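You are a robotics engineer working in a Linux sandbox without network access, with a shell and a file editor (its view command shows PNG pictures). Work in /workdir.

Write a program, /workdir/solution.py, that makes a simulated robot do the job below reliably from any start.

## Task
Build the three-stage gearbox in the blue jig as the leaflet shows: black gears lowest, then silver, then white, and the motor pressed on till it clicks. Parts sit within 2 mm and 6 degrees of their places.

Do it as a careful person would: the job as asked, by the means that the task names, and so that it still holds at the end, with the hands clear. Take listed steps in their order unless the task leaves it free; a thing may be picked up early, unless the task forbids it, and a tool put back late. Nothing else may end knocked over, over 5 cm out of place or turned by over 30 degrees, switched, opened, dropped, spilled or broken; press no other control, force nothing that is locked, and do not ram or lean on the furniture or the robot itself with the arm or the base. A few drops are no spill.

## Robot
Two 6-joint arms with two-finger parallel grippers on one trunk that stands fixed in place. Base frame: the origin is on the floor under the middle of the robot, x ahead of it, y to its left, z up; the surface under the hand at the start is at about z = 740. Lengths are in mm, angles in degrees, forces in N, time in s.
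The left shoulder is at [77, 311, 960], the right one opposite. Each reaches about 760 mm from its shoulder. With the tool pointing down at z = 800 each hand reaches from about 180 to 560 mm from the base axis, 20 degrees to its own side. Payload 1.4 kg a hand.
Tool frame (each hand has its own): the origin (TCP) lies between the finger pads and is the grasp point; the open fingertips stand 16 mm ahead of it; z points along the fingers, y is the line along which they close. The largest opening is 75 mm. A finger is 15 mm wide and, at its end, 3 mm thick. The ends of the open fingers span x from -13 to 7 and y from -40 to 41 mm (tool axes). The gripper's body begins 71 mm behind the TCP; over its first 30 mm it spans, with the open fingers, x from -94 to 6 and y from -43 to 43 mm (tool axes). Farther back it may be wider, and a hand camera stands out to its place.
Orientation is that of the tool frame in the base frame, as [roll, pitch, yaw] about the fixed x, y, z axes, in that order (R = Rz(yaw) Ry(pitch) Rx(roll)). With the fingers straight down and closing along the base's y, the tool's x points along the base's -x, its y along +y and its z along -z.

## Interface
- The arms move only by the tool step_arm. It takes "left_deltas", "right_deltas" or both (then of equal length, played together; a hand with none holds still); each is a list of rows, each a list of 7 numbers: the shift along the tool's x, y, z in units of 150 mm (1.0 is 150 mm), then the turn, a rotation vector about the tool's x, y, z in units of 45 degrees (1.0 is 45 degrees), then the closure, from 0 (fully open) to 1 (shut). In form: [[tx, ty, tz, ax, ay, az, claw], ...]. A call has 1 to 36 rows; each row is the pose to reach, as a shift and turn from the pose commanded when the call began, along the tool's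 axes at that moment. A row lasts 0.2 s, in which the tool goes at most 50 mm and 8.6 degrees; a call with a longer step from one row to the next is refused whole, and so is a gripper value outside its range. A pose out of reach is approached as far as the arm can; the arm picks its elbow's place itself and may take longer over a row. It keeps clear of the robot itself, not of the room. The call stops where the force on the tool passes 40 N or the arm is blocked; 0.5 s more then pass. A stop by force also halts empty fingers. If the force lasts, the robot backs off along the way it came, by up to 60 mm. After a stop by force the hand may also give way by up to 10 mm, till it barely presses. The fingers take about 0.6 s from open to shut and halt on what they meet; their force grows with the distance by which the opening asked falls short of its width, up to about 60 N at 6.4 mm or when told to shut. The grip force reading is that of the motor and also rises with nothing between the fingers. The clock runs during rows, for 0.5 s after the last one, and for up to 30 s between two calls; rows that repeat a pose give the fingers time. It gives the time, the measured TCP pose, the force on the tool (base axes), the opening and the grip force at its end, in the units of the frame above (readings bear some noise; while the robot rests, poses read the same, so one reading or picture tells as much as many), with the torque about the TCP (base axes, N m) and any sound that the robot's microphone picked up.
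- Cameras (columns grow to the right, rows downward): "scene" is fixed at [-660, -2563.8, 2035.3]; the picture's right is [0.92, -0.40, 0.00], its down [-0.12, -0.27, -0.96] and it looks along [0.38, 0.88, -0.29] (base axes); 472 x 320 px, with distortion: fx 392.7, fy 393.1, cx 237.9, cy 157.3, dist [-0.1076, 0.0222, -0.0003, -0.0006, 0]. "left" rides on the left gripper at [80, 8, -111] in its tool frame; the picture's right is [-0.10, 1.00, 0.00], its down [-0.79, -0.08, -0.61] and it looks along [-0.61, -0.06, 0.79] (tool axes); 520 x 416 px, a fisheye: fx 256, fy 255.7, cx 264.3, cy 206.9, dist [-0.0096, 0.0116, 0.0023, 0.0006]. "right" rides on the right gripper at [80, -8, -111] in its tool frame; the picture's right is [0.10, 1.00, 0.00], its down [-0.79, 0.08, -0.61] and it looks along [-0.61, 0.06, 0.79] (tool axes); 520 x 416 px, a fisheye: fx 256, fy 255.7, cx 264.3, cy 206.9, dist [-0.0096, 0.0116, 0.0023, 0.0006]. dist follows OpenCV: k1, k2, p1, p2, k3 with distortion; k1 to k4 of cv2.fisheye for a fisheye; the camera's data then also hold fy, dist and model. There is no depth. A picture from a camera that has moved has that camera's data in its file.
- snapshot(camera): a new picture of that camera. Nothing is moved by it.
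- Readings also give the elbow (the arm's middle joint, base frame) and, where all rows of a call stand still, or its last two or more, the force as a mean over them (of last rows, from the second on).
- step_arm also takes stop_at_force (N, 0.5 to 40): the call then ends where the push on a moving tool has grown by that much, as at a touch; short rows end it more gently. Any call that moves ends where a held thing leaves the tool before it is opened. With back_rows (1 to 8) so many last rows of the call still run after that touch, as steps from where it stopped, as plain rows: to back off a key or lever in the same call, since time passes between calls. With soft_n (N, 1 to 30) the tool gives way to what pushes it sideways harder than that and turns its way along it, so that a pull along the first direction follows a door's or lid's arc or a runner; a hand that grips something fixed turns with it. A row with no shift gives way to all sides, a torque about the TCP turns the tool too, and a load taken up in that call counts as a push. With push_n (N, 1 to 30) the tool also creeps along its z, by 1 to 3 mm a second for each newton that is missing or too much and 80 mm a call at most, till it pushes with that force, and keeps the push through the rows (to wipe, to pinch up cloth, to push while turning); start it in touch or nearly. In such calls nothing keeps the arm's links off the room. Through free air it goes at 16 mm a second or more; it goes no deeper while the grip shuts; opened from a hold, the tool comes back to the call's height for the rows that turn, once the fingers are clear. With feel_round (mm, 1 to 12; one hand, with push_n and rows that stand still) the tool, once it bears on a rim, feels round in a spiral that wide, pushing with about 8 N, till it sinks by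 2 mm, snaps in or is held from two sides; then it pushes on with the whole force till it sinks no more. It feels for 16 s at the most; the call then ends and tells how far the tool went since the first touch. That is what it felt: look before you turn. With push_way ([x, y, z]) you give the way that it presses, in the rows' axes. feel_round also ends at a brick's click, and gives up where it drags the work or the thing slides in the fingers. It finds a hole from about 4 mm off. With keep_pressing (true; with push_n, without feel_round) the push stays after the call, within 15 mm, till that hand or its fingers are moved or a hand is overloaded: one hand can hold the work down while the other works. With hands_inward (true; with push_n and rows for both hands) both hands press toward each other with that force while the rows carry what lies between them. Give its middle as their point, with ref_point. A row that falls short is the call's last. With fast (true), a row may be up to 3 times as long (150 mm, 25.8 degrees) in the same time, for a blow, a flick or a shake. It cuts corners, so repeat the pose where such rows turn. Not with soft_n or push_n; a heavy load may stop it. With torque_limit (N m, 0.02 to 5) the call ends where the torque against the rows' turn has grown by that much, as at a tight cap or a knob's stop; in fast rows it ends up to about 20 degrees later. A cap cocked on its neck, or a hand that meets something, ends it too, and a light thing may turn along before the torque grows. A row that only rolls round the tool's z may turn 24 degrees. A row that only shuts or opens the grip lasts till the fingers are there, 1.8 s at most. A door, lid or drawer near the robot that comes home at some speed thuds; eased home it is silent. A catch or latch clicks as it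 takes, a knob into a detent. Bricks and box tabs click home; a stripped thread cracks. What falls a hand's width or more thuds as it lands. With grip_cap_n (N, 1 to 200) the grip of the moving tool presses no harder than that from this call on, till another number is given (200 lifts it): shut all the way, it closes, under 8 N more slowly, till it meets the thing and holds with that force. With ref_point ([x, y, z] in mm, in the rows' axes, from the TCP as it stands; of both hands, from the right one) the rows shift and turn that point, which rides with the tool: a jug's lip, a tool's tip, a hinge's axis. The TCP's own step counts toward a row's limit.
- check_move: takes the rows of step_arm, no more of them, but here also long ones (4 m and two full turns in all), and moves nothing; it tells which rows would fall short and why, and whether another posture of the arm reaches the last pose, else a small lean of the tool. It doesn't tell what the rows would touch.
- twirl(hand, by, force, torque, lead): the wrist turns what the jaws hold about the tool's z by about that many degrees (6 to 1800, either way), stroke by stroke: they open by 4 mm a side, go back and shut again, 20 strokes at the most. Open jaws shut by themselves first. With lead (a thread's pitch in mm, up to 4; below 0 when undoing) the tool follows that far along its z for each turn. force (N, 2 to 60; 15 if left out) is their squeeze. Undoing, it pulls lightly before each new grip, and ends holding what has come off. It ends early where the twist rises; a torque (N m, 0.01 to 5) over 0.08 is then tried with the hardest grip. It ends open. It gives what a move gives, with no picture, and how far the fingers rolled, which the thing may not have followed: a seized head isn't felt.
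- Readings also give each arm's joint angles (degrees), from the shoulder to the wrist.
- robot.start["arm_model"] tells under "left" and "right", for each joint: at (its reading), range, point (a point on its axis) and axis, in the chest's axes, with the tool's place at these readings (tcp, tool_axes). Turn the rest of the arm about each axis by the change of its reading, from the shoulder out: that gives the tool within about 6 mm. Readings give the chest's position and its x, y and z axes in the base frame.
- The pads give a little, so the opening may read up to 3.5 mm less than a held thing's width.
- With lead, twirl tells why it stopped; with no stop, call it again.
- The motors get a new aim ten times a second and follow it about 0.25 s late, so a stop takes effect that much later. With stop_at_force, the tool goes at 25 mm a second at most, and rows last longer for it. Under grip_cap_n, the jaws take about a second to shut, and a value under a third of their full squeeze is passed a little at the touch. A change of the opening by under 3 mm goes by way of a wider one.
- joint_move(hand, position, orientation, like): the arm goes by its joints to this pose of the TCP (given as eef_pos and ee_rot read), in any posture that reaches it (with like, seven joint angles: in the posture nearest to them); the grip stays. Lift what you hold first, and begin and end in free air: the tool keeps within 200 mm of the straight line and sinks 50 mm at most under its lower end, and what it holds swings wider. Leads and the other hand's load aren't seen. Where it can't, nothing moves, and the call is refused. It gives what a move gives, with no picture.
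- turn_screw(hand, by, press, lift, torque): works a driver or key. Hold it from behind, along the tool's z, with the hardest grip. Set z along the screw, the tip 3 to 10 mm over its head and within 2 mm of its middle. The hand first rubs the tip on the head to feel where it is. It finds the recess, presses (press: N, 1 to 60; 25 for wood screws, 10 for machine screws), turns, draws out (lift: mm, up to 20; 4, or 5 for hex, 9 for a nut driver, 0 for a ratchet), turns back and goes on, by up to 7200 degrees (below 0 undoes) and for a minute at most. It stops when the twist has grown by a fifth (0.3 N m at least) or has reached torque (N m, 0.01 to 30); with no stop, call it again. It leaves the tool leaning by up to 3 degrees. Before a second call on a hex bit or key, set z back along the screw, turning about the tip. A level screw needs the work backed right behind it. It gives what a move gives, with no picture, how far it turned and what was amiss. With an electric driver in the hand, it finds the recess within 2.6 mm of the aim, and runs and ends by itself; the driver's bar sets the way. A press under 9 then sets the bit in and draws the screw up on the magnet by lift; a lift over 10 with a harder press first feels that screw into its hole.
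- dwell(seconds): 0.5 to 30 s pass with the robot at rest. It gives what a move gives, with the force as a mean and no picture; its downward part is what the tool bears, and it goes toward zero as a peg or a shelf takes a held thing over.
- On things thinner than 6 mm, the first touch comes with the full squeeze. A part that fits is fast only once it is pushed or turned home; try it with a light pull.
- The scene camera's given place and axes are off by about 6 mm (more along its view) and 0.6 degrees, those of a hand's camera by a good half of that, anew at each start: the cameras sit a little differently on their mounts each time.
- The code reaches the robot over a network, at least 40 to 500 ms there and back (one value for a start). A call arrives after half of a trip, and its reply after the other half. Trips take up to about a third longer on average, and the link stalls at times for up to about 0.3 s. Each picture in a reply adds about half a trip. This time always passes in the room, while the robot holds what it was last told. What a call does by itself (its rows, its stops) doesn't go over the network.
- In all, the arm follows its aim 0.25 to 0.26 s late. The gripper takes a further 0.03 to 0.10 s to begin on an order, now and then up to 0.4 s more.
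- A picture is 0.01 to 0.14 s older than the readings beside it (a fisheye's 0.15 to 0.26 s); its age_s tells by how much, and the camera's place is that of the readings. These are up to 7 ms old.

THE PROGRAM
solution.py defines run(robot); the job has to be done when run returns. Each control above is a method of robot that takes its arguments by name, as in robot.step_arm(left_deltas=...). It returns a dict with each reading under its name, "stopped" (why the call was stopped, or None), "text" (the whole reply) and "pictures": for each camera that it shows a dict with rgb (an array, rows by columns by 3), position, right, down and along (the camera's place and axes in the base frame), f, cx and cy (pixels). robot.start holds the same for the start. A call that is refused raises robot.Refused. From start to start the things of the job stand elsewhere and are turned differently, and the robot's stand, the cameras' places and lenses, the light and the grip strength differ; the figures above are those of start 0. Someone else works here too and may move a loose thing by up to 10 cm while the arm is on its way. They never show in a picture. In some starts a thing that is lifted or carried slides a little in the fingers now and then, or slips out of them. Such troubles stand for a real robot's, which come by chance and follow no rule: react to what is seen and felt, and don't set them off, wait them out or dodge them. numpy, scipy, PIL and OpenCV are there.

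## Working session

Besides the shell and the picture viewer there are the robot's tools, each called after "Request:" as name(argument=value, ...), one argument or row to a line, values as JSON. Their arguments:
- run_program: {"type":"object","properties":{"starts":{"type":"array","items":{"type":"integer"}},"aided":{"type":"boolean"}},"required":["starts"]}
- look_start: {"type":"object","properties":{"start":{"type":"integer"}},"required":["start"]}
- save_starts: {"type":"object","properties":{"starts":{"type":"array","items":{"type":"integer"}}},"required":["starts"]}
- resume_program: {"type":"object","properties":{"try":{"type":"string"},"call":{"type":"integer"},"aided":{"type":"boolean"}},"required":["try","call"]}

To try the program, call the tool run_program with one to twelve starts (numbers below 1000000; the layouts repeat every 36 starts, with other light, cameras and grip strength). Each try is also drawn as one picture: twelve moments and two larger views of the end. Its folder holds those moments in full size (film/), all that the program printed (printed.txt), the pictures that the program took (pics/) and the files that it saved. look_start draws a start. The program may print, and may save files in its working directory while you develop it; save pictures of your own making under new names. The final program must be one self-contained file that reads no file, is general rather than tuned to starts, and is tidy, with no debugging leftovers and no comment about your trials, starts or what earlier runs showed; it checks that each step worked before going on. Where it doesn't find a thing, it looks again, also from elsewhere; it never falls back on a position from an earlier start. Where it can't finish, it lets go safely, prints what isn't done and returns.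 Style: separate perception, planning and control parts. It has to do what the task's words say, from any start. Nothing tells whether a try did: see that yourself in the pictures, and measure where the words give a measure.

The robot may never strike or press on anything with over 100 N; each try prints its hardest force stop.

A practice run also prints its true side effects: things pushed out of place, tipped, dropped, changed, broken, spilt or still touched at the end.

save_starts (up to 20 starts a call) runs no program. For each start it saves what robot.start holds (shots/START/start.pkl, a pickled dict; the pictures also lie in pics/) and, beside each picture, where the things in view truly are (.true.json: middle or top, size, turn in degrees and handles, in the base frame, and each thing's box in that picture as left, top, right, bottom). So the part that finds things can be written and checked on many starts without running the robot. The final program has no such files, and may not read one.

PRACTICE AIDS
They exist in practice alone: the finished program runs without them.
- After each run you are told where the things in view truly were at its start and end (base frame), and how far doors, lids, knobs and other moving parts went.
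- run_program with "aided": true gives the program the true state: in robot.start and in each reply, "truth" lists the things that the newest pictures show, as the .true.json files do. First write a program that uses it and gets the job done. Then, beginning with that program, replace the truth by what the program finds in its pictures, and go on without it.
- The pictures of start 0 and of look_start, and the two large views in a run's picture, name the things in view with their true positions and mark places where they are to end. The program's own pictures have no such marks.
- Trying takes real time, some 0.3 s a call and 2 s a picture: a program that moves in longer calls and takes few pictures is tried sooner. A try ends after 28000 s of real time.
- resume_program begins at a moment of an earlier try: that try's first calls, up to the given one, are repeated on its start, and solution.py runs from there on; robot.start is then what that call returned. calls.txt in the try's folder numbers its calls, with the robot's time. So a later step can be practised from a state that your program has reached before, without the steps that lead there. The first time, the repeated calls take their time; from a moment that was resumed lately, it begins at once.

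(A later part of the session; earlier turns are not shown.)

```bash
cd /workdir; ls; wc -l src/*.py
```

```text
dev
pics
runs
shots
solution.py
src
start0
view
  100 src/00_head.py
  140 src/10_solids.py
  129 src/11_things.py
   73 src/12_chain.py
   63 src/20_picture.py
  136 src/21_belief.py
  107 src/22_edges.py
  121 src/23_colours.py
  113 src/24_bench.py
  190 src/25_search.py
   62 src/30_space.py
  171 src/31_planner.py
  214 src/40_arm.py
  347 src/50_job.py
 1966 total
```

```bash
cd /workdir; cat src/00_head.py src/10_solids.py src/11_things.py src/12_chain.py
```

```text
"""Builds the three-stage planetary gearbox in its jig.

The file has five parts:
  models      the shapes of the things and the kinematics of the arms,
  perception  finds things in the hand cameras' pictures and calibrates the arms on them,
  planning    chooses grasps, views and paths that are in reach and clear of everything,
  control     drives the soft arms against their joint friction,
  the job     takes the leaflet's steps in turn and checks each one.

Lengths are in mm and angles in degrees. A pose is a 4x4 matrix; a twist is a shift and a
rotation vector, six numbers. Joint angles are those of class Chain.
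"""
import contextlib
import functools
import itertools
from dataclasses import dataclass, replace

import cv2
import numpy as np

TABLE = 740.0
RAD = np.pi / 180


class Setback(Exception):
    """A step did not go as planned and has to be tried again."""


def shift(x=0.0, y=0.0, z=0.0):
    """Pose(s) that only translate."""
    offset = np.stack(np.broadcast_arrays(x, y, z), -1)
    pose = np.zeros(offset.shape[:-1] + (4, 4)) + np.eye(4)
    pose[..., :3, 3] = offset
    return pose


def turn(axis, degrees):
    """Pose(s) that only rotate, about 'x', 'y' or 'z'."""
    angle = np.asarray(degrees, float) * RAD
    i, j = {'x': (1, 2), 'y': (2, 0), 'z': (0, 1)}[axis]
    pose = np.zeros(angle.shape + (4, 4)) + np.eye(4)
    pose[..., i, i] = pose[..., j, j] = np.cos(angle)
    pose[..., j, i] = np.sin(angle)
    pose[..., i, j] = -np.sin(angle)
    return pose


def inverse(pose):
    return np.linalg.inv(pose)


def apply(pose, points):
    """Points moved by a pose."""
    return np.asarray(points, float) @ pose[:3, :3].T + pose[:3, 3]


def nudged(pose, twist):
    """The pose shifted by a twist and turned by it about its own origin."""
    out = pose.copy()
    out[:3, :3] = cv2.Rodrigues(np.asarray(twist[3:], float) * RAD)[0] @ pose[:3, :3]
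    out[:3, 3] += twist[:3]
    return out


def difference(pose, origin):
    """The twist that nudges origin into pose."""
    rotation = pose[:3, :3] @ origin[:3, :3].T
    skew = (rotation - rotation.T)[[2, 0, 1], [1, 2, 0]] / 2
    cosine = (np.trace(rotation) - 1) / 2
    vector = skew if cosine > 0.9999 else cv2.Rodrigues(rotation)[0].ravel()
    return np.r_[pose[:3, 3] - origin[:3, 3], vector / RAD]


def carried(lever):
    """The matrix that restates a twist about a point that lies at lever from its origin."""
    matrix = np.eye(6)
    matrix[:3, 3:] = np.cross(np.eye(3), lever).T * RAD
    return matrix


def turned(pose):
    """The matrix that restates a twist given in a pose's axes in the axes around it."""
    return np.kron(np.eye(2), pose[:3, :3])


def wrap(degrees, period=360.0):
    return (degrees + period / 2) % period - period / 2


def length(vectors):
    return np.sqrt(np.einsum('...i,...i', vectors, vectors))


def heading(vector):
    return np.arctan2(vector[..., 1], vector[..., 0]) / RAD


def tilt_of(pose):
    """How far the z axis leans from the vertical."""
    return np.arccos(np.clip(pose[..., 2, 2], -1, 1)) / RAD


# ================================================================ models

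def clip_rays(planes, eye, rays):
    """Where rays from the eye enter and leave the convex body normal . point <= offset."""
    along = planes[:, :3] @ rays.T
    along[abs(along) < 1e-9] = 1e-9
    at = (planes[:, 3] - planes[:, :3] @ eye)[:, None] / along
    return np.where(along < 0, at, 0).max(0), np.where(along > 0, at, np.inf).min(0)


def box_planes(low, high):
    return np.c_[np.vstack([-np.eye(3), np.eye(3)]), np.r_[-np.asarray(low), high]]


@dataclass
class Tube:
    """An upright hollow cylinder. Its faint edges, named as in outline(), are not looked for."""
    material: str
    inner: float
    outer: float
    bottom: float
    top: float
    x: float = 0.0
    y: float = 0.0
    faint: tuple = ()

    def cast(self, eye, rays, shrink=0.0):
        """How far along each ray it is met; infinite for a miss."""
        origin = eye[:2] - (self.x, self.y)
        a, b = rays[:, 0] ** 2 + rays[:, 1] ** 2 + 1e-12, rays[:, :2] @ origin

        def crossings(radius):
            root = np.sqrt(np.maximum(b * b - a * (origin @ origin - radius ** 2), 0))
            return (-b - root) / a, (-b + root) / a

        rise = np.where(abs(rays[:, 2]) < 1e-9, 1e-9, rays[:, 2])
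        low, high = (self.bottom + shrink - eye[2]) / rise, (self.top - shrink - eye[2]) / rise
        enter, leave = crossings(self.outer - shrink)
        enter = np.maximum(np.maximum(enter, np.minimum(low, high)), 0)
        leave = np.minimum(leave, np.maximum(low, high))
        if self.inner:
            first, last = crossings(self.inner + shrink)
            enter = np.where((enter > first) & (enter < last), last, enter)
        return np.where(enter < leave, enter, np.inf)

    def distance(self, points):
        radius = np.hypot(points[..., 0] - self.x, points[..., 1] - self.y)
        side = np.maximum(radius - self.outer, self.inner - radius if self.inner else -np.inf)
        end = np.maximum(points[..., 2] - self.top, self.bottom - points[..., 2])
        return np.hypot(np.maximum(side, 0), np.maximum(end, 0)) + np.minimum(np.maximum(side, end), 0)

    def rims(self):
        """Points round both of its ends."""
        circle = turn('z', np.linspace(0, 360, 4 + int(self.outer), endpoint=False))[:, :3, 0] * self.outer
        return np.vstack([circle + (self.x, self.y, z) for z in (self.bottom, self.top)])

    def outline(self, eye, step):
        """Points on the rims and flanks, their tangents, and the points moved off the end faces."""
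        for name, radius, z, beyond in (('top', self.outer, self.top, .3), ('foot', self.outer, self.bottom, -.3),
                                        ('mouth', self.inner, self.top, .3), ('floor', self.inner, self.bottom, -.3)):
            if radius and name not in self.faint:
                angle = np.linspace(0, 2 * np.pi, max(8, int(2 * np.pi * radius / step)), endpoint=False)
                c, s = np.cos(angle), np.sin(angle)
                points = np.c_[self.x + radius * c, self.y + radius * s, np.full(len(c), z)]
                yield points, np.c_[-s, c, 0 * c], points + (0, 0, -beyond)
        away = np.hypot(eye[0] - self.x, eye[1] - self.y)
        z = np.arange(self.bottom + step / 2, self.top - step / 4, step)
        if away > self.outer and 'flank' not in self.faint:
            for side in (-1, 1):
                angle = np.arctan2(eye[1] - self.y, eye[0] - self.x) + side * np.arccos(self.outer / away)
                points = np.c_[0 * z + self.x + self.outer * np.cos(angle), 0 * z + self.y + self.outer * np.sin(angle), z]
                yield points, np.c_[0 * z, 0 * z, 0 * z + 1], points


@dataclass
class Box:
    """An upright block, with the methods of Tube."""
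    material: str
    half_x: float
    half_y: float
    bottom: float
    top: float
    x: float = 0.0
    y: float = 0.0
    faint: tuple = ()

    def corners(self):
        return (np.array([self.x - self.half_x, self.y - self.half_y, self.bottom]),
                np.array([self.x + self.half_x, self.y + self.half_y, self.top]))

    def cast(self, eye, rays, shrink=0.0):
        low, high = self.corners()
        enter, leave = clip_rays(box_planes(low + shrink, high - shrink), eye, rays)
        return np.where(enter < leave, enter, np.inf)

    def distance(self, points):
        low, high = self.corners()
        out = np.maximum(low - points, points - high)
        return length(np.maximum(out, 0)) + np.minimum(out.max(-1), 0)

    def rims(self):
        low, high = self.corners()
        return np.array(list(itertools.product(*np.linspace(low[:2], high[:2], 5).T, (self.bottom, self.top))))

    def outline(self, eye, step):
        low, high = self.corners()
        for name, z, beyond in (('top', self.top, .3), ('foot', self.bottom, -.3)):
            for axis, side in itertools.product((0, 1), (low, high)):
                if name not in self.faint:
                    along = np.arange(low[axis] + 4, high[axis] - 4, 1.5 * step)
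                    points = np.tile([*side[:2], z], (len(along), 1))
                    points[:, axis] = along
                    yield points, np.tile(np.eye(3)[axis], (len(along), 1)), points + (0, 0, -beyond)


class Solid:
    """A rigid shape made of tubes and boxes, standing on z = 0."""

    def __init__(self, *pieces):
        self.pieces = pieces
        self.rims = np.vstack([p.rims() for p in pieces])
        self.height, self.radius = self.rims[:, 2].max(), length(self.rims[:, :2]).max()
        self.middle = np.array([0, 0, self.height / 2])
        self.extent = np.hypot(self.radius, self.height / 2)

    def cast(self, eye, rays, shrink=0.0):
        """How far along each ray the shape is met, and on which piece."""
        hits = np.array([p.cast(eye, rays, shrink) for p in self.pieces])
        return hits.min(0), hits.argmin(0)

    def distance(self, points):
        return np.min([p.distance(points) for p in self.pieces], 0)

    def outline(self, eye, step):
        """Points and tangents of the edges that are seen from the eye."""
        points, tangents, probes = map(np.vstack, zip(*(e for p in self.pieces for e in p.outline(eye, step))))
        seen = (self.distance(probes) > -0.1) & (self.cast(eye, points - eye, 0.12)[0] > 1)
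        return points[seen], tangents[seen]


EAR, PIN_CIRCLE, PIN_LENGTH, DOWEL_LENGTH = 34.5, 16.0, 9.5, 5.5
PIN_ANGLES = (0.0, 120.0, 240.0)
ALL_FAINT = ('top', 'foot', 'mouth', 'floor', 'flank')


def ears(material, bottom, top, dowel='steel', faint=()):
    """The two ears of a housing part, along x, with their dowels."""
    pieces = [Tube(material, 0, 6.1, bottom, top, x, faint=faint) for x in (-EAR, EAR)]
    return pieces + [Tube(dowel, 0, 2, top, top + DOWEL_LENGTH, x, faint=ALL_FAINT) for x in (-EAR, EAR) if dowel]


def pinned_disc(top):
    """The disc of the spindle or a carrier, with its three pins."""
    pins = [Tube('steel', 0, 1.8, top, top + PIN_LENGTH - 1, *turn('z', a)[:2, 0] * PIN_CIRCLE, faint=('foot',))
            for a in PIN_ANGLES]
    return [Tube('steel', 0, 21.5, top - 4.5, top, faint=('foot', 'flank')), *pins]


@dataclass(eq=False)
class Kind:
    """A sort of thing.

    Its shape repeats every period degrees about its axis (0: it is round). It is gripped where
    it is width wide, with the fingertips down to grip_height. Besides upright, it can rest at
    the given tilts.
    """
    name: str
    shape: Solid
    period: float
    count: int = 1
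    width: float = 0.0
    grip_height: float = 0.0
    mass: float = 0.0
    tilts: tuple = ()

    def yaws(self, step):
        return np.arange(0, self.period or 1, step)


def ring(colour, height, dowel, mass):
    shape = Solid(Tube(colour, 23.3, 29, 0, height), *ears(colour, 0, height, dowel))
    return Kind(f'{colour} ring', shape, 180, 1, 58, 5, mass)


JIG = Kind('jig', Solid(Tube('blue', 21.6, 29, 8, 47, faint=('floor',)), *ears('blue', 8, 47),
                        Box('grey', 63, 49, 0, 8, faint=('foot',))), 180)
KIT_PLATE = Kind('kit plate', Solid(
    Box('cream', 137.5, 101.2, 0, 6, faint=('foot',)),
    Tube('white', 5.4, 11, 6, 35.6, -87, 48.6, ('foot', 'floor', 'flank')),
    Tube('white', 8.9, 17.3, 6, 14, 61, -50.8, ('foot', 'floor', 'flank')),
    Tube('white', 16, 20, 6, 11, -61, -51.5, ALL_FAINT),
    *[Tube('white', 8, 12, 6, 9, x, 48, ALL_FAINT) for x in (0, 87)],
    *[Tube('steel', 0, 5, 6, 7.5, x, y, ALL_FAINT) for x in (-131.5, 131.5) for y in (-95.3, 95.3)]), 360)
TRAY = Kind('tray', Solid(Box('blue', 100, 80, 0, 4, faint=ALL_FAINT),
                          *[Box('blue', 1.5, 80, 4, 12, x, 0, ('foot',)) for x in (-98.5, 98.5)],
                          *[Box('blue', 100, 1.5, 4, 12, 0, y, ('foot',)) for y in (-78.5, 78.5)]), 180)
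LEAFLET = Kind('leaflet', Solid(*[Box('paper', 96 - 9 * k, 212, 0, 34 * k + 34, 9 * k, 0, ALL_FAINT) for k in range(8)]), 360)

STAND = Kind('robot stand', Solid(Box('dark', 168, 450, 0, 862)), 360)

COVER = Kind('cover', Solid(Tube('silver', 13, 29, 25.5, 33.5, faint=('foot', 'floor', 'flank')),
                            Tube('silver', 13, 18, 16, 25.5, faint=ALL_FAINT),
                            Tube('silver', 6, 14.8, 0, 25.5, faint=('top', 'mouth', 'floor')),
                            *ears('silver', 25.5, 33.5, faint=('foot', 'flank'))), 180, 1, 58, 27, 0.08, (15, 62))
BEARING = Kind('bearing', Solid(Tube('silver', 11, 13, 7.2, 8, faint=('foot', 'mouth', 'floor', 'flank')),
                                Tube('red', 7.3, 11, 7.2, 8, faint=('foot', 'floor', 'flank')),
                                Tube('silver', 5, 7.3, 7.2, 8, faint=('top', 'foot', 'floor', 'flank')),
                                Tube('mirror', 5, 13, 0, 7.2, faint=ALL_FAINT)), 0, 1, 26, 3.5, 0.02)
SPINDLE = Kind('spindle', Solid(*pinned_disc(50.5), Tube('mirror', 0, 5, 0, 46, faint=('top', 'foot'))),
               120, 1, 43, 45, 0.09, (70,))
CARRIER = Kind('carrier', Solid(*pinned_disc(14.2), Tube('mirror', 0, 7.8, 0, 9.7, faint=ALL_FAINT)),
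               120, 2, 43, 9.5, 0.075, (31,))
MOTOR = Kind('motor', Solid(Tube('dark', 0, 29, 9.5, 14.5, faint=('foot', 'flank')),
                            Tube('olive', 0, 18.4, 14.5, 52, faint=('top', 'foot')),
                            Tube('steel', 0, 18.2, 52, 62, faint=('top', 'foot')),
                            Tube('dark', 0, 18.3, 62, 72, faint=('foot',)),
                            Tube('steel', 0, 6.1, 72, 75, faint=('foot', 'flank')),
                            Tube('mirror', 0, 7.8, 0, 9.5, faint=ALL_FAINT),
                            *ears('dark', 9.5, 14.5, None, ('foot', 'flank'))), 180, 1, 38, 28, 0.23, (25, 100))
PLANET = Kind('planet', Solid(Tube('gear', 2.5, 8.2, 0, 9.6, faint=('floor',))), 0, 9, 15, 2.5, 0.01, (90,))
RINGS = [ring('black', 17.3, 'steel', 0.14), ring('silver', 14.4, 'steel', 0.12), ring('white', 15.4, 'white', 0.02)]
LARGE_PARTS, SMALL_PARTS = [COVER, SPINDLE, CARRIER, MOTOR, *RINGS], [BEARING, PLANET]
PARTS = LARGE_PARTS + SMALL_PARTS


@dataclass(eq=False)
class Thing:
    """Something on the bench or in a hand. Its place is in the base frame, or in the tool
    frame of the arm whose Sensor is its holder. Its shade is its log brightness."""
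    kind: Kind
    place: np.ndarray
    holder: object = None
    shade: float = 0.0
    fitted: bool = False

    @property
    def pose(self):
        return self.holder.present_tool() @ self.place if self.holder else self.place

    def middle(self):
        return apply(self.pose, self.kind.shape.middle)

    def correct(self, twist):
        self.place = nudged(self.place, twist)

    def terms(self, point):
        """Its twist about a point with the errors that the Belief holds, as (member, Jacobian) pairs."""
        own, holder = carried(point - self.pose[:3, 3]), self.holder
        if not holder:
            return [(self, own)]
        return [(self, own @ turned(holder.present_tool())), (holder, holder.tool_jacobian(holder.q, holder.play, point))]


class Gripper:
    """The shape of a hand in its tool frame."""
    TIP = 16.0
    WIDEST = 75.0

    @classmethod
    def hides(cls, eye, rays, opening, margin=1.5):
        """How far along each ray from the hand's own camera the hand is met; infinite for a miss."""
        bodies = [box_planes((-97, -85, -200), (7, 85, -68))]
        for side in (-1, 1):
            bodies.append(np.array([[1, 0, 0, 7], [0, 0, 1, cls.TIP], [-.64, 0, .77, 14.2], [0, 0, -1, 70],
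                                    [0, -side, 0, -opening / 2], [0, .93 * side, .37, .93 * (opening / 2 + 2) + 5.9]]))
        hits = [clip_rays(planes + (0, 0, 0, margin), eye, rays) for planes in bodies]
        return np.min([np.where(enter < leave, enter, np.inf) for enter, leave in hits], 0)


class Chain:
    """One arm's kinematics, from the robot's own description of it.

    The six angles are the swing, the upper arm's lean from the vertical, the bend of the elbow,
    the wrist's pitch and yaw, and the tool's roll; they mean the same for both arms.
    """
    JOINTS = [0, 1, 3, 4, 5, 6]
    AXES = 'zyyyxz'

    def __init__(self, model, chest):
        points = np.array(model['point'])[self.JOINTS] + chest
        axes = np.array(model['axis'])[self.JOINTS]
        tool = shift(*(model['tcp'] + chest))
        tool[:3, :3] = np.array(model['tool_axes']).T
        wrist = points[5] + tool[:3, 2] * ((points[4] - points[5]) @ tool[:3, 2])
        self.base = np.r_[points[0, :2], points[1, 2]]
        self.shoulder = length(points[1] - self.base)
        self.upper, self.fore = length(points[2:4] - points[1:3])
        self.link = length(np.cross(wrist - points[3], axes[3]))
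        self.offset = tool[:3, :3].T @ (tool[:3, 3] - wrist)
        self.links = [shift(*self.base), shift(x=self.shoulder), shift(z=self.upper),
                      shift(z=self.fore), shift(z=self.link), np.eye(4)]
        angles = self.solve(tool)
        self.sign = np.sign((self.axes(angles)[0] * axes).sum(1))
        self.zero = np.array(model['at'])[self.JOINTS] - self.sign * angles
        ends = self.sign * (np.array(model['range'])[self.JOINTS].T - self.zero)
        self.low, self.high = ends.min(0), ends.max(0)

    def angles(self, reading):
        return self.sign * (np.array(reading)[self.JOINTS] - self.zero)

    def frames(self, q):
        """The poses of the six links and of the tool, for one or many sets of angles."""
        out = [np.eye(4)]
        for j, (link, axis) in enumerate(zip(self.links, self.AXES)):
            out.append(out[-1] @ link @ turn(axis, np.asarray(q)[..., j]))
        return out[1:] + [out[-1] @ shift(*self.offset)]

    def tool(self, q):
        return self.frames(q)[-1]

    def axes(self, q):
        """The direction of each joint's axis, and a point on it."""
        frames = self.frames(q)[:6]
        return (np.array([f[:3, 'xyz'.index(a)] for f, a in zip(frames, self.AXES)]),
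                np.array([f[:3, 3] for f in frames]))

    def jacobian(self, q, point):
        """The twist about a point for one degree of each joint."""
        axes, origins = self.axes(q)
        return np.vstack([np.cross(axes, point - origins).T * RAD, axes.T])

    def solve(self, tool):
        """The angles for tool pose(s), elbow up. Out of reach the elbow's bend is negative."""
        wrist = tool[..., :3, 3] - tool[..., :3, :3] @ self.offset - self.base
        swing = heading(wrist)
        local = turn('z', -swing)[..., :3, :3] @ tool[..., :3, :3]
        pitch = np.arctan2(local[..., 0, 2], local[..., 2, 2]) % (2 * np.pi)
        out = length(wrist[..., :2]) - self.shoulder - self.link * np.sin(pitch)
        up = wrist[..., 2] - self.link * np.cos(pitch)
        cosine = (out ** 2 + up ** 2 - self.upper ** 2 - self.fore ** 2) / (2 * self.upper * self.fore)
        bend = np.arccos(np.clip(cosine, -1, 1))
        lean = np.arctan2(out, up) - np.arctan2(self.fore * np.sin(bend), self.upper + self.fore * np.cos(bend))
        yaw = -np.arcsin(np.clip(local[..., 1, 2], -1, 1))
        roll = np.arctan2(local[..., 1, 0], local[..., 1, 1])
        bend_or_lack = bend - np.sqrt(2 * np.maximum(cosine - 1, 0))
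        return np.stack([swing * RAD, lean, bend_or_lack, pitch - lean - bend, yaw, roll], -1) / RAD

    def margin(self, q):
        """How far the angles are from the nearest limit, a straight elbow counted as one."""
        return np.minimum(np.minimum(q - self.low, self.high - q).min(-1), q[..., 2] - 4)
```

```bash
cd /workdir; cat src/20_picture.py src/21_belief.py src/22_edges.py src/23_colours.py
```

```text
# ================================================================ perception

class Picture:
    """A picture of a hand camera, with the state of its arm."""

    def __init__(self, data, sensor, play, opening):
        self.rgb = data['rgb'].astype(np.float32)
        self.focal = np.array([data['f'], data['fy']])
        self.centre = np.array([data['cx'], data['cy']])
        self.lens = np.r_[np.array(data['dist'])[3::-1], 1]
        self.sensor, self.play, self.opening = sensor, play.copy(), opening
        self.q = sensor.chain.solve(self.stated_pose(data) @ inverse(sensor.mount))
        red, green, blue = cv2.split(self.rgb)
        self.contrast = np.dstack([green - (red + blue) / 2, 0.6 * (blue - red), 0.117 * (red + green + blue)])
        self.place()

    @staticmethod
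    def stated_pose(data):
        pose = shift(*data['position'])
        u, _, v = np.linalg.svd(np.array([data['right'], data['down'], data['along']]).T)
        pose[:3, :3] = u @ v
        return pose

    def place(self):
        """Takes the camera's pose from the arm's present calibration."""
        self.tool = self.sensor.tool(self.q, self.play)
        self.pose = self.tool @ self.sensor.true_mount()
        self.eye = self.pose[:3, 3]

    def project(self, points):
        local = (points - self.eye) @ self.pose[:3, :3]
        radius = length(local[..., :2]) + 1e-9
        angle = np.arctan2(radius, local[..., 2])
        return self.centre + self.focal * local[..., :2] * (angle * np.polyval(self.lens, angle ** 2) / radius)[..., None]

    def rays(self, pixels):
        flat = (pixels - self.centre) / self.focal
        angle = radius = length(flat) + 1e-9
        for _ in range(4):
            angle = radius / np.polyval(self.lens, angle ** 2)
        return np.concatenate([flat * (np.sin(angle) / radius)[..., None], np.cos(angle)[..., None]], -1) @ self.pose[:3, :3].T

    def at_height(self, pixels, z):
        """The points at a height that the pixels show."""
        rays = self.rays(pixels)
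        return self.eye + rays * ((z - self.eye[2]) / np.minimum(rays[..., 2], -1e-3))[..., None]

    def shows(self, points, margin=1.5):
        """Whether points lie in the picture and are not hidden by the hand."""
        pixels = self.project(points)
        inside = ((pixels > 3) & (pixels < np.array(self.rgb.shape[1::-1]) - 4)).all(1) & (length(pixels - self.centre) < 270)
        to_tool = inverse(self.tool)
        eye = apply(to_tool, self.eye)
        return inside & (Gripper.hides(eye, apply(to_tool, points) - eye, self.opening, margin) > 1)

    def cast(self, thing, rays, shrink=0.0):
        """How far along each ray a thing is met, and on which of its pieces."""
        return thing.kind.shape.cast(apply(inverse(thing.pose), self.eye), rays @ thing.pose[:3, :3], shrink)

    def pixel_size(self, point):
        return length(point - self.eye) / self.focal[0]


class Belief:
    """A Kalman filter over the errors of the arms' calibrations and of the things' poses.

    Each member owns a block of the state and takes up its corrections through correct().
    """

    def __init__(self):
        self.blocks = {}
        self.covariance = np.zeros((0, 0))

    def reset(self, member, covariance):
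        """Starts a member's block anew, unrelated to all others."""
        if member not in self.blocks:
            self.blocks[member] = len(self.covariance) + np.arange(len(covariance))
            self.covariance = np.pad(self.covariance, (0, len(covariance)))
        block = self.blocks[member]
        self.covariance[block] = self.covariance[:, block] = 0
        self.covariance[np.ix_(block, block)] = covariance

    def drop(self, member):
        block = self.blocks.pop(member)
        self.covariance = np.delete(np.delete(self.covariance, block, 0), block, 1)
        self.blocks = {other: rows - len(block) * (rows[0] > block[0]) for other, rows in self.blocks.items()}

    def derive(self, member, rows, noise):
        """Replaces a member's block by a linear function of the state, plus noise."""
        block, shared = self.blocks[member], rows @ self.covariance
        self.covariance[block], self.covariance[:, block] = shared, shared.T
        self.covariance[np.ix_(block, block)] = shared @ rows.T + noise

    def fade(self, member, part, keep, variance):
        """Lets a part of a block decay toward its resting variance."""
        block = self.blocks[member][part]
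        self.covariance[block] *= keep[:, None]
        self.covariance[:, block] *= keep
        self.covariance[block, block] += (1 - keep ** 2) * variance

    def rows(self, *terms):
        """A measurement's Jacobian, from (member, Jacobian on its block) pairs."""
        rows = np.zeros((len(terms[0][1]), len(self.covariance)))
        for member, jacobian in terms:
            rows[:, self.blocks[member]] += jacobian
        return rows

    def spread(self, rows):
        return rows @ self.covariance @ rows.T

    def update(self, rows, residual, noise):
        shared = self.covariance @ rows.T
        gain = np.linalg.solve(rows @ shared + noise, shared.T).T
        self.covariance -= gain @ shared.T
        self.covariance = (self.covariance + self.covariance.T) / 2
        correction = gain @ residual
        for member, block in self.blocks.items():
            member.correct(correction[block])


class Sensor:
    """Where an arm's tool and camera truly are, given the angles that its motors read.

    A joint's true angle differs by an offset, a gain, its sag under the hand's weight, the play
    of its gears and a small drift that changes as the arm moves. The arm's foot and the
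    camera's mount are a little out of place too. The errors nearly cancel in the position of
    the tool in the middle of the work space, where the arm was calibrated.
    """
    FOOT, MOUNT, JOINTS, PLAY, DRIFT = slice(0, 6), slice(6, 12), slice(12, 42), slice(30, 36), slice(36, 42)
    SPREAD = np.r_[[15] * 3, .3, .45, .01, 3, 2.5, 3.3, [.25] * 3, .35, .7, .5, 2.4, 1.5, 2.2, [.1] * 6,
                   .01, .1, .15, .35, .3, .3, [.04] * 6, .06, .05, .04, .08, .06, .1]
    HALF_PLAY = np.array([.17, .04, .02, .04, .06, .12])
    USUAL = np.r_[0, 0, 0, .15, -.9, np.zeros(8), .75, -.1, 1, np.zeros(9), .08, -.1, .35, .65, 0,
                  -HALF_PLAY, np.zeros(6)]
    MID_POSTURE = np.array([0, 30, 70, 60, 0, 0])
    HAND_WEIGHT_AT = (-44, 0, -130)

    def __init__(self, chain, q, picture, belief):
        self.chain, self.belief = chain, belief
        self.mount = inverse(chain.tool(q)) @ Picture.stated_pose(picture)
        self.values = self.USUAL.copy()
        self.mat_colour = 90 * np.array(MAT_COLOUR)
        self.q, self.play = q, np.zeros(6)
        belief.reset(self, np.diag(self.SPREAD ** 2))
        middle = shift(chain.base[0] + 320, chain.base[1], TABLE + 60) @ turn('y', 180)
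        q = chain.solve(middle)
        belief.update(belief.rows((self, self.tool_jacobian(q, self.play, middle[:3, 3])[:3])),
                      (middle - self.tool(q, self.play))[:3, 3] + (0.3, 0.8, -1.5), np.diag([1.5, 2.5, 2.5]) ** 2)

    def correct(self, change):
        self.values += change

    def moved_to(self, q, play):
        travel = abs(q - self.q) + 3 * abs(play - self.play)
        keep = np.exp(-travel / 12 - length(travel) / 60)
        self.belief.fade(self, self.DRIFT, keep, self.SPREAD[self.DRIFT] ** 2)
        self.values[self.DRIFT] *= keep
        self.q, self.play = q, play

    def terms(self, q, play):
        """The change of each true angle with each of the joints' error values."""
        lever = -self.chain.jacobian(q, apply(self.chain.tool(q), self.HAND_WEIGHT_AT))[2] / RAD / 100
        return np.hstack([np.diag(t) for t in (np.ones(6), (q - self.MID_POSTURE) / 50, lever, play, np.ones(6))])

    def foot(self):
        return nudged(shift(*self.chain.base), self.values[self.FOOT]) @ shift(*-self.chain.base)

    def true_mount(self):
        return nudged(self.mount, self.values[self.MOUNT])

    def true_angles(self, q, play=np.zeros(6)):
        return q + self.terms(q, play) @ self.values[self.JOINTS]

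    def tool(self, q, play):
        return self.foot() @ self.chain.tool(self.true_angles(q, play))

    def present_tool(self):
        return self.tool(self.q, self.play)

    def solve(self, tool, play=np.zeros(6)):
        """The motor angles that bring the tool truly to a pose."""
        q = true = self.chain.solve(inverse(self.foot()) @ tool)
        for _ in range(2):
            q = true - self.terms(q, play) @ self.values[self.JOINTS]
        return q

    def tool_jacobian(self, q, play, point):
        """The tool's twist about a point with each error value."""
        terms, foot = self.terms(q, play), self.foot()
        joints = self.chain.jacobian(q + terms @ self.values[self.JOINTS], apply(inverse(foot), point))
        return np.hstack([carried(point - apply(foot, self.chain.base)), np.zeros((6, 6)), turned(foot) @ joints @ terms])

    def camera_jacobian(self, picture, point):
        """The camera's twist about a point with each error value."""
        jacobian = self.tool_jacobian(picture.q, picture.play, point)
        jacobian[:, self.MOUNT] = carried(point - picture.eye) @ turned(picture.tool)
        return jacobian


def visible_edges(picture, thing, others):
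    """Points on a thing's edges that the picture shows: their pixels, their normals there, and
    how far each moves along its normal with a twist of the thing."""
    shape = thing.kind.shape
    step = max(1.8 * picture.pixel_size(thing.pose[:3, 3]), shape.radius / 40)
    points, tangents = shape.outline(apply(inverse(thing.pose), picture.eye), step)
    points, tangents = apply(thing.pose, points), tangents @ thing.pose[:3, :3].T
    seen = picture.shows(points)
    for other in others:
        seen &= picture.cast(other, points - picture.eye, 0.3)[0] > 1
    points, tangents = points[seen], tangents[seen]
    pixels = picture.project(points)
    slopes = picture.project(points[:, None] + 0.1 * np.eye(3)) - pixels[:, None]
    along = np.einsum('ni,nij->nj', tangents, slopes)
    normals = along[:, ::-1] * (1, -1) / (length(along)[:, None] + 1e-9)
    motion = np.einsum('nij,nj->ni', slopes, normals) * 10
    return pixels, normals, np.c_[motion, np.cross(points - thing.pose[:3, 3], motion) * RAD]


def nearest_edges(picture, pixels, normals, spread):
    """The offset along each normal of the best edge within about spread pixels, and its strength."""
    offsets = np.arange(-2.5 * spread - 2, 2.5 * spread + 2.01, 0.5)
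    line = pixels[:, None] + offsets[:, None] * normals[:, None]
    beside = normals[:, None, ::-1] * (1, -1)
    profile = sum(cv2.remap(picture.contrast, (line + k * beside).astype(np.float32), None, cv2.INTER_CUBIC,
                            borderMode=cv2.BORDER_REPLICATE) for k in (-1, 0, 1))
    slope = length(profile[:, 4:] - profile[:, :-4]) / 6
    before, middle, after = slope[:, :-2], slope[:, 1:-1], slope[:, 2:]
    score = middle * ((middle >= before) & (middle > after)) * np.exp(-0.5 * (offsets[3:-3] / spread) ** 2)
    best = np.arange(len(pixels)), score.argmax(1)
    fraction = (before[best] - after[best]) / (2 * (before[best] - 2 * middle[best] + after[best]) - 1e-9)
    return offsets[3:-3][best[1]] + 0.5 * np.clip(fraction, -1, 1), middle[best] * (score[best] > 0)


def coarse_twist(picture, thing, others, prior):
    """The likely twist that shifts the thing's outline onto the picture's strongest edges."""
    middle = apply(thing.pose, thing.kind.shape.middle)
    slopes = (picture.project(middle + np.eye(3)) - picture.project(middle)).T @ carried(middle - thing.pose[:3, 3])[:3]
    spread = slopes @ prior @ slopes.T + np.eye(2)
    reach = int(min(3 * np.sqrt(spread.diagonal().max()), 40))
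    pixels, normals, _ = visible_edges(picture, thing, others)
    if reach < 5 or len(pixels) < 8:
        return np.zeros(6)
    every = len(pixels) // 150 + 1
    pixels, normals = pixels[::every], normals[::every].astype(np.float32)
    shifts = np.mgrid[-reach:reach + 1, -reach:reach + 1].reshape(2, -1).T
    where = (pixels + shifts[:, None]).astype(np.float32)
    smooth = cv2.GaussianBlur(picture.contrast, (0, 0), 0.8)
    slope = sum(cv2.remap(cv2.Sobel(smooth, -1, 1 - k, k), where, None, cv2.INTER_NEAREST) * normals[:, k, None] for k in (0, 1))
    score = np.sqrt(np.minimum(length(slope), 100)).mean(1) * (1 - 0.012 * (shifts @ inverse(spread) * shifts).sum(1))
    return prior @ slopes.T @ inverse(spread) @ shifts[score.argmax()]


@dataclass
class Fit:
    """What a picture tells of a thing's twist, relative to the camera, from its expected pose."""
    pose: np.ndarray
    measured: np.ndarray = None
    noise: np.ndarray = None
    support: float = 0.0
    count: int = 0
    surprise: float = np.inf

    @property
    def good(self):
        return self.support > 0.45 and self.surprise < 40


def fit_edges(picture, thing, prior, others=()):
    """Fits a thing's outline to a picture; prior is the covariance of its twist."""
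    twist = coarse_twist(picture, thing, others, prior)
    prior_weight = inverse(prior)
    for spread in (3, 2, 1.5, 1.2, 1, 1):
        pixels, normals, jacobian = visible_edges(picture, Thing(thing.kind, nudged(thing.pose, twist)), others)
        if len(pixels) < 12:
            return Fit(thing.pose)
        spread = min(spread, 1 + 2 * np.sqrt((jacobian @ prior * jacobian).sum(1).mean()))
        offsets, strength = nearest_edges(picture, pixels, normals, spread)
        wanted = offsets + jacobian @ twist
        for _ in range(3):
            miss = wanted - jacobian @ twist
            weight = np.minimum(strength / 6, 1) / (1 + (miss / (0.45 * spread)) ** 2) / 0.6 ** 2
            information, pull = jacobian.T * weight @ jacobian, jacobian.T * weight @ wanted
            twist = np.linalg.solve(information + prior_weight, pull)
    pose = nudged(thing.pose, twist)
    ray = apply(pose, thing.kind.shape.middle) - picture.eye
    bias = np.diag([.12 ** 2] * 3 + [(8 / thing.kind.shape.radius) ** 2] * 3)
    bias[:3, :3] += np.outer(ray, ray) * (0.15 / thing.kind.shape.radius) ** 2
    noise = inverse(information + 1e-5 * np.eye(6))
    measured = noise @ (pull + 1e-5 * twist)
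    return Fit(pose, measured, noise + bias, np.mean((abs(miss) < 0.8) * np.minimum(strength / 3, 1)), len(pixels),
               measured @ np.linalg.solve(prior + noise + bias, measured))


def pin_yaw(picture, disc):
    """The turn about its axis that lays a disc's three pins on the picture's small spots."""
    level = np.log(picture.rgb.mean(2) + 15)
    size = int(3.2 / picture.pixel_size(disc.middle())) * 2 + 3
    spots = cv2.morphologyEx(level, cv2.MORPH_TOPHAT, cv2.getStructuringElement(cv2.MORPH_ELLIPSE, (size, size)))
    spots += cv2.morphologyEx(level, cv2.MORPH_BLACKHAT, cv2.getStructuringElement(cv2.MORPH_ELLIPSE, (size, size)))
    heights = disc.kind.shape.height - np.array([0, 1, 2, 4, 6])
    yaws = np.arange(-60, 300, 3)
    points = np.einsum('aij,hj->ahi', (disc.pose @ turn('z', yaws))[:, :3], np.array([(PIN_CIRCLE, 0, z, 1) for z in heights]))
    strength = cv2.remap(cv2.GaussianBlur(spots, (0, 0), 0.7), np.float32(picture.project(points)), None, cv2.INTER_LINEAR)
    return yaws[np.sqrt(strength).mean(1).reshape(3, -1).sum(0).argmax()]


# Each material's log brightness, greenness and blueness, and their spreads, balanced on the mat.
COLOURS = {
    'mat': ((-.25, .58, -.23), (.3, .1, .05)),
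    'blue': ((.15, .36, .57), (.4, .07, .1)),
    'grey': ((.3, .04, .07), (.25, .06, .05)),
    'cream': ((.87, -.03, -.08), (.13, .04, .03)),
    'paper': ((.75, 0, -.04), (.3, .05, .04)),
    'white': ((.72, 0, -.06), (.3, .06, .04)),
    'silver': ((.22, .04, .01), (.3, .07, .04)),
    'steel': ((-.03, .03, .01), (.36, .07, .04)),
    'mirror': ((-.3, .25, -.1), (.5, .22, .1)),
    'dark': ((-.7, .04, .01), (.3, .07, .05)),
    'black': ((-1.25, .13, .01), (.4, .13, .08)),
    'olive': ((-.52, .06, -.1), (.38, .08, .08)),
    'red': ((-.1, -.45, -.02), (.3, .3, .05)),
}
MAT_COLOUR = (.47, 1, .79)
PLANET_SHADES = {'black': -1.0, 'silver': 0.35, 'white': 0.85}


class Sight:
    """A picture as colours: how well each material fits each pixel, and how well the things
    that are already known explain it."""
    FARTHEST, MOST_GAIN = 520, 3.0

    def __init__(self, picture):
        picture.place()
        self.picture, self.size = picture, picture.rgb.shape[:2]
        pixels = np.mgrid[:self.size[1], :self.size[0]].T.astype(np.float32)
        self.rays = picture.rays(pixels).astype(np.float32)
        self.ground = picture.at_height(pixels[1::3, 1::3], TABLE)
        away = length(self.ground - picture.eye)
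        seen = picture.shows(self.ground.reshape(-1, 3), 3).reshape(away.shape)
        red, green, blue = cv2.split(picture.rgb[1::3, 1::3])
        self.mat = seen & (away < 1000) & (green > 1.4 * red) & (green > 1.1 * blue)
        if self.mat.sum() > 300:
            picture.sensor.mat_colour = np.median(picture.rgb[1::3, 1::3][self.mat], 0)
        red, green, blue = cv2.split(picture.rgb * np.float32(MAT_COLOUR / picture.sensor.mat_colour))
        level = (red + green + blue) / 3
        self.colours = np.log(level + .08), (green - red) / (level + .12), (blue - green) / (level + .12)
        self.fits = {material: self.fit(material) for material in COLOURS}
        self.fits['gear'] = np.max([self.fits[material] for material in ('black', 'dark', 'grey', 'silver', 'white')], 0)
        self.explained = np.maximum(self.fits['mat'], np.max(list(self.fits.values()), 0) - self.MOST_GAIN)
        self.open = self.enlarged(seen & (away < self.FARTHEST), self.size)

    @staticmethod
    def enlarged(mask, size):
        return cv2.resize(np.uint8(mask), size[::-1], interpolation=cv2.INTER_NEAREST) > 0

    def fit(self, material):
        """The log likelihood of each pixel's colour, with heavy tails."""
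        usual, spread = np.float32(COLOURS[material])
        distance = sum(((colour - mean) / sigma) ** 2 for colour, mean, sigma in zip(self.colours, usual, spread))
        return -3.5 * np.log1p(distance / 4) - np.log(spread).sum()

    def mat_points(self):
        """Points on the table where large stretches of mat are seen."""
        solid = cv2.erode(np.uint8(self.mat), np.ones((2, 2)))
        _, labels, stats, _ = cv2.connectedComponentsWithStats(solid)
        return self.ground[self.mat & (solid > 0) & (stats[labels, cv2.CC_STAT_AREA] > 300)][:, :2]

    def keep_within(self, table):
        """Leaves out what lies beyond the table."""
        self.open &= self.enlarged(table.margin(self.ground) > 3, self.size)

    def render(self, thing, margin=0):
        """The window of the picture round a thing, and a mask in it for each of its materials."""
        shape = thing.kind.shape
        pixels = self.picture.project(apply(thing.pose, shape.rims))
        low, high = (np.clip(end, 0, self.size[::-1]).astype(int) for end in (pixels.min(0) - margin, pixels.max(0) + margin + 2))
        window = slice(low[1], high[1]), slice(low[0], high[0])
        step = int(np.sqrt(np.prod(high - low) / 6000)) + 1
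        rays = self.rays[window][step // 2::step, step // 2::step]
        if not rays.size:
            return window, {}
        distance, piece = self.picture.cast(thing, rays.reshape(-1, 3))
        materials = np.array([p.material for p in shape.pieces])
        masks = {m: (np.isfinite(distance) & (materials == m)[piece]).reshape(rays.shape[:2]) for m in set(materials)}
        return window, {m: np.float32(self.enlarged(mask, (high - low)[::-1])) for m, mask in masks.items()}

    def explain(self, thing):
        """Takes a thing as known."""
        window, masks = self.render(thing, 4)
        for material, mask in masks.items():
            near = cv2.dilate(mask, np.ones((7, 7))) > 0
            if thing.kind in PARTS or thing.kind is LEAFLET:
                self.open[window] &= ~near
            self.explained[window][near] = np.maximum(self.explained[window], self.fits[material][window])[near]

    def gain(self, material, window=np.s_[:, :]):
        """How much better a material fits each pixel than what is known."""
        return np.maximum(self.fits[material][window] - self.explained[window], -self.MOST_GAIN) * self.open[window]

    def match(self, thing, slack):
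        """The best gain of a thing's shape within slack pixels of where it is, the number of
        pixels that it covers, and the pixel of its middle there."""
        middle = self.picture.project(thing.middle())
        if length(thing.middle() - self.picture.eye) > self.FARTHEST + 50:
            return 0.0, 0.0, middle
        window, masks = self.render(thing)
        if not masks or not self.open[window].any():
            return 0.0, 0.0, middle
        wider = tuple(slice(max(w.start - slack, 0), min(w.stop + slack, n)) for w, n in zip(window, self.size))
        scores = sum(cv2.matchTemplate(self.gain(m, wider), mask, cv2.TM_CCORR) for m, mask in masks.items())
        row, column = np.unravel_index(scores.argmax(), scores.shape)
        moved = (wider[1].start + column - window[1].start, wider[0].start + row - window[0].start)
        return scores.max(), (sum(masks.values()) * self.open[window]).sum(), middle + moved

    def brightness(self, thing):
        """The log brightness of the pixels that a thing covers."""
        window, masks = self.render(thing)
        return self.colours[0][window][(sum(masks.values()) > 0) & self.open[window]]

    def blobs(self, materials):
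        """The unexplained patches of some materials: their middles, areas and spans, in pixels."""
        better = np.max([self.gain(material) for material in materials], 0) > 1
        solid = cv2.morphologyEx(np.uint8(better), cv2.MORPH_OPEN, np.ones((3, 3)))
        _, _, stats, middles = cv2.connectedComponentsWithStats(cv2.dilate(solid, np.ones((3, 3))))
        return zip(middles[1:], stats[1:, cv2.CC_STAT_AREA], stats[1:, 2:4].max(1))
```

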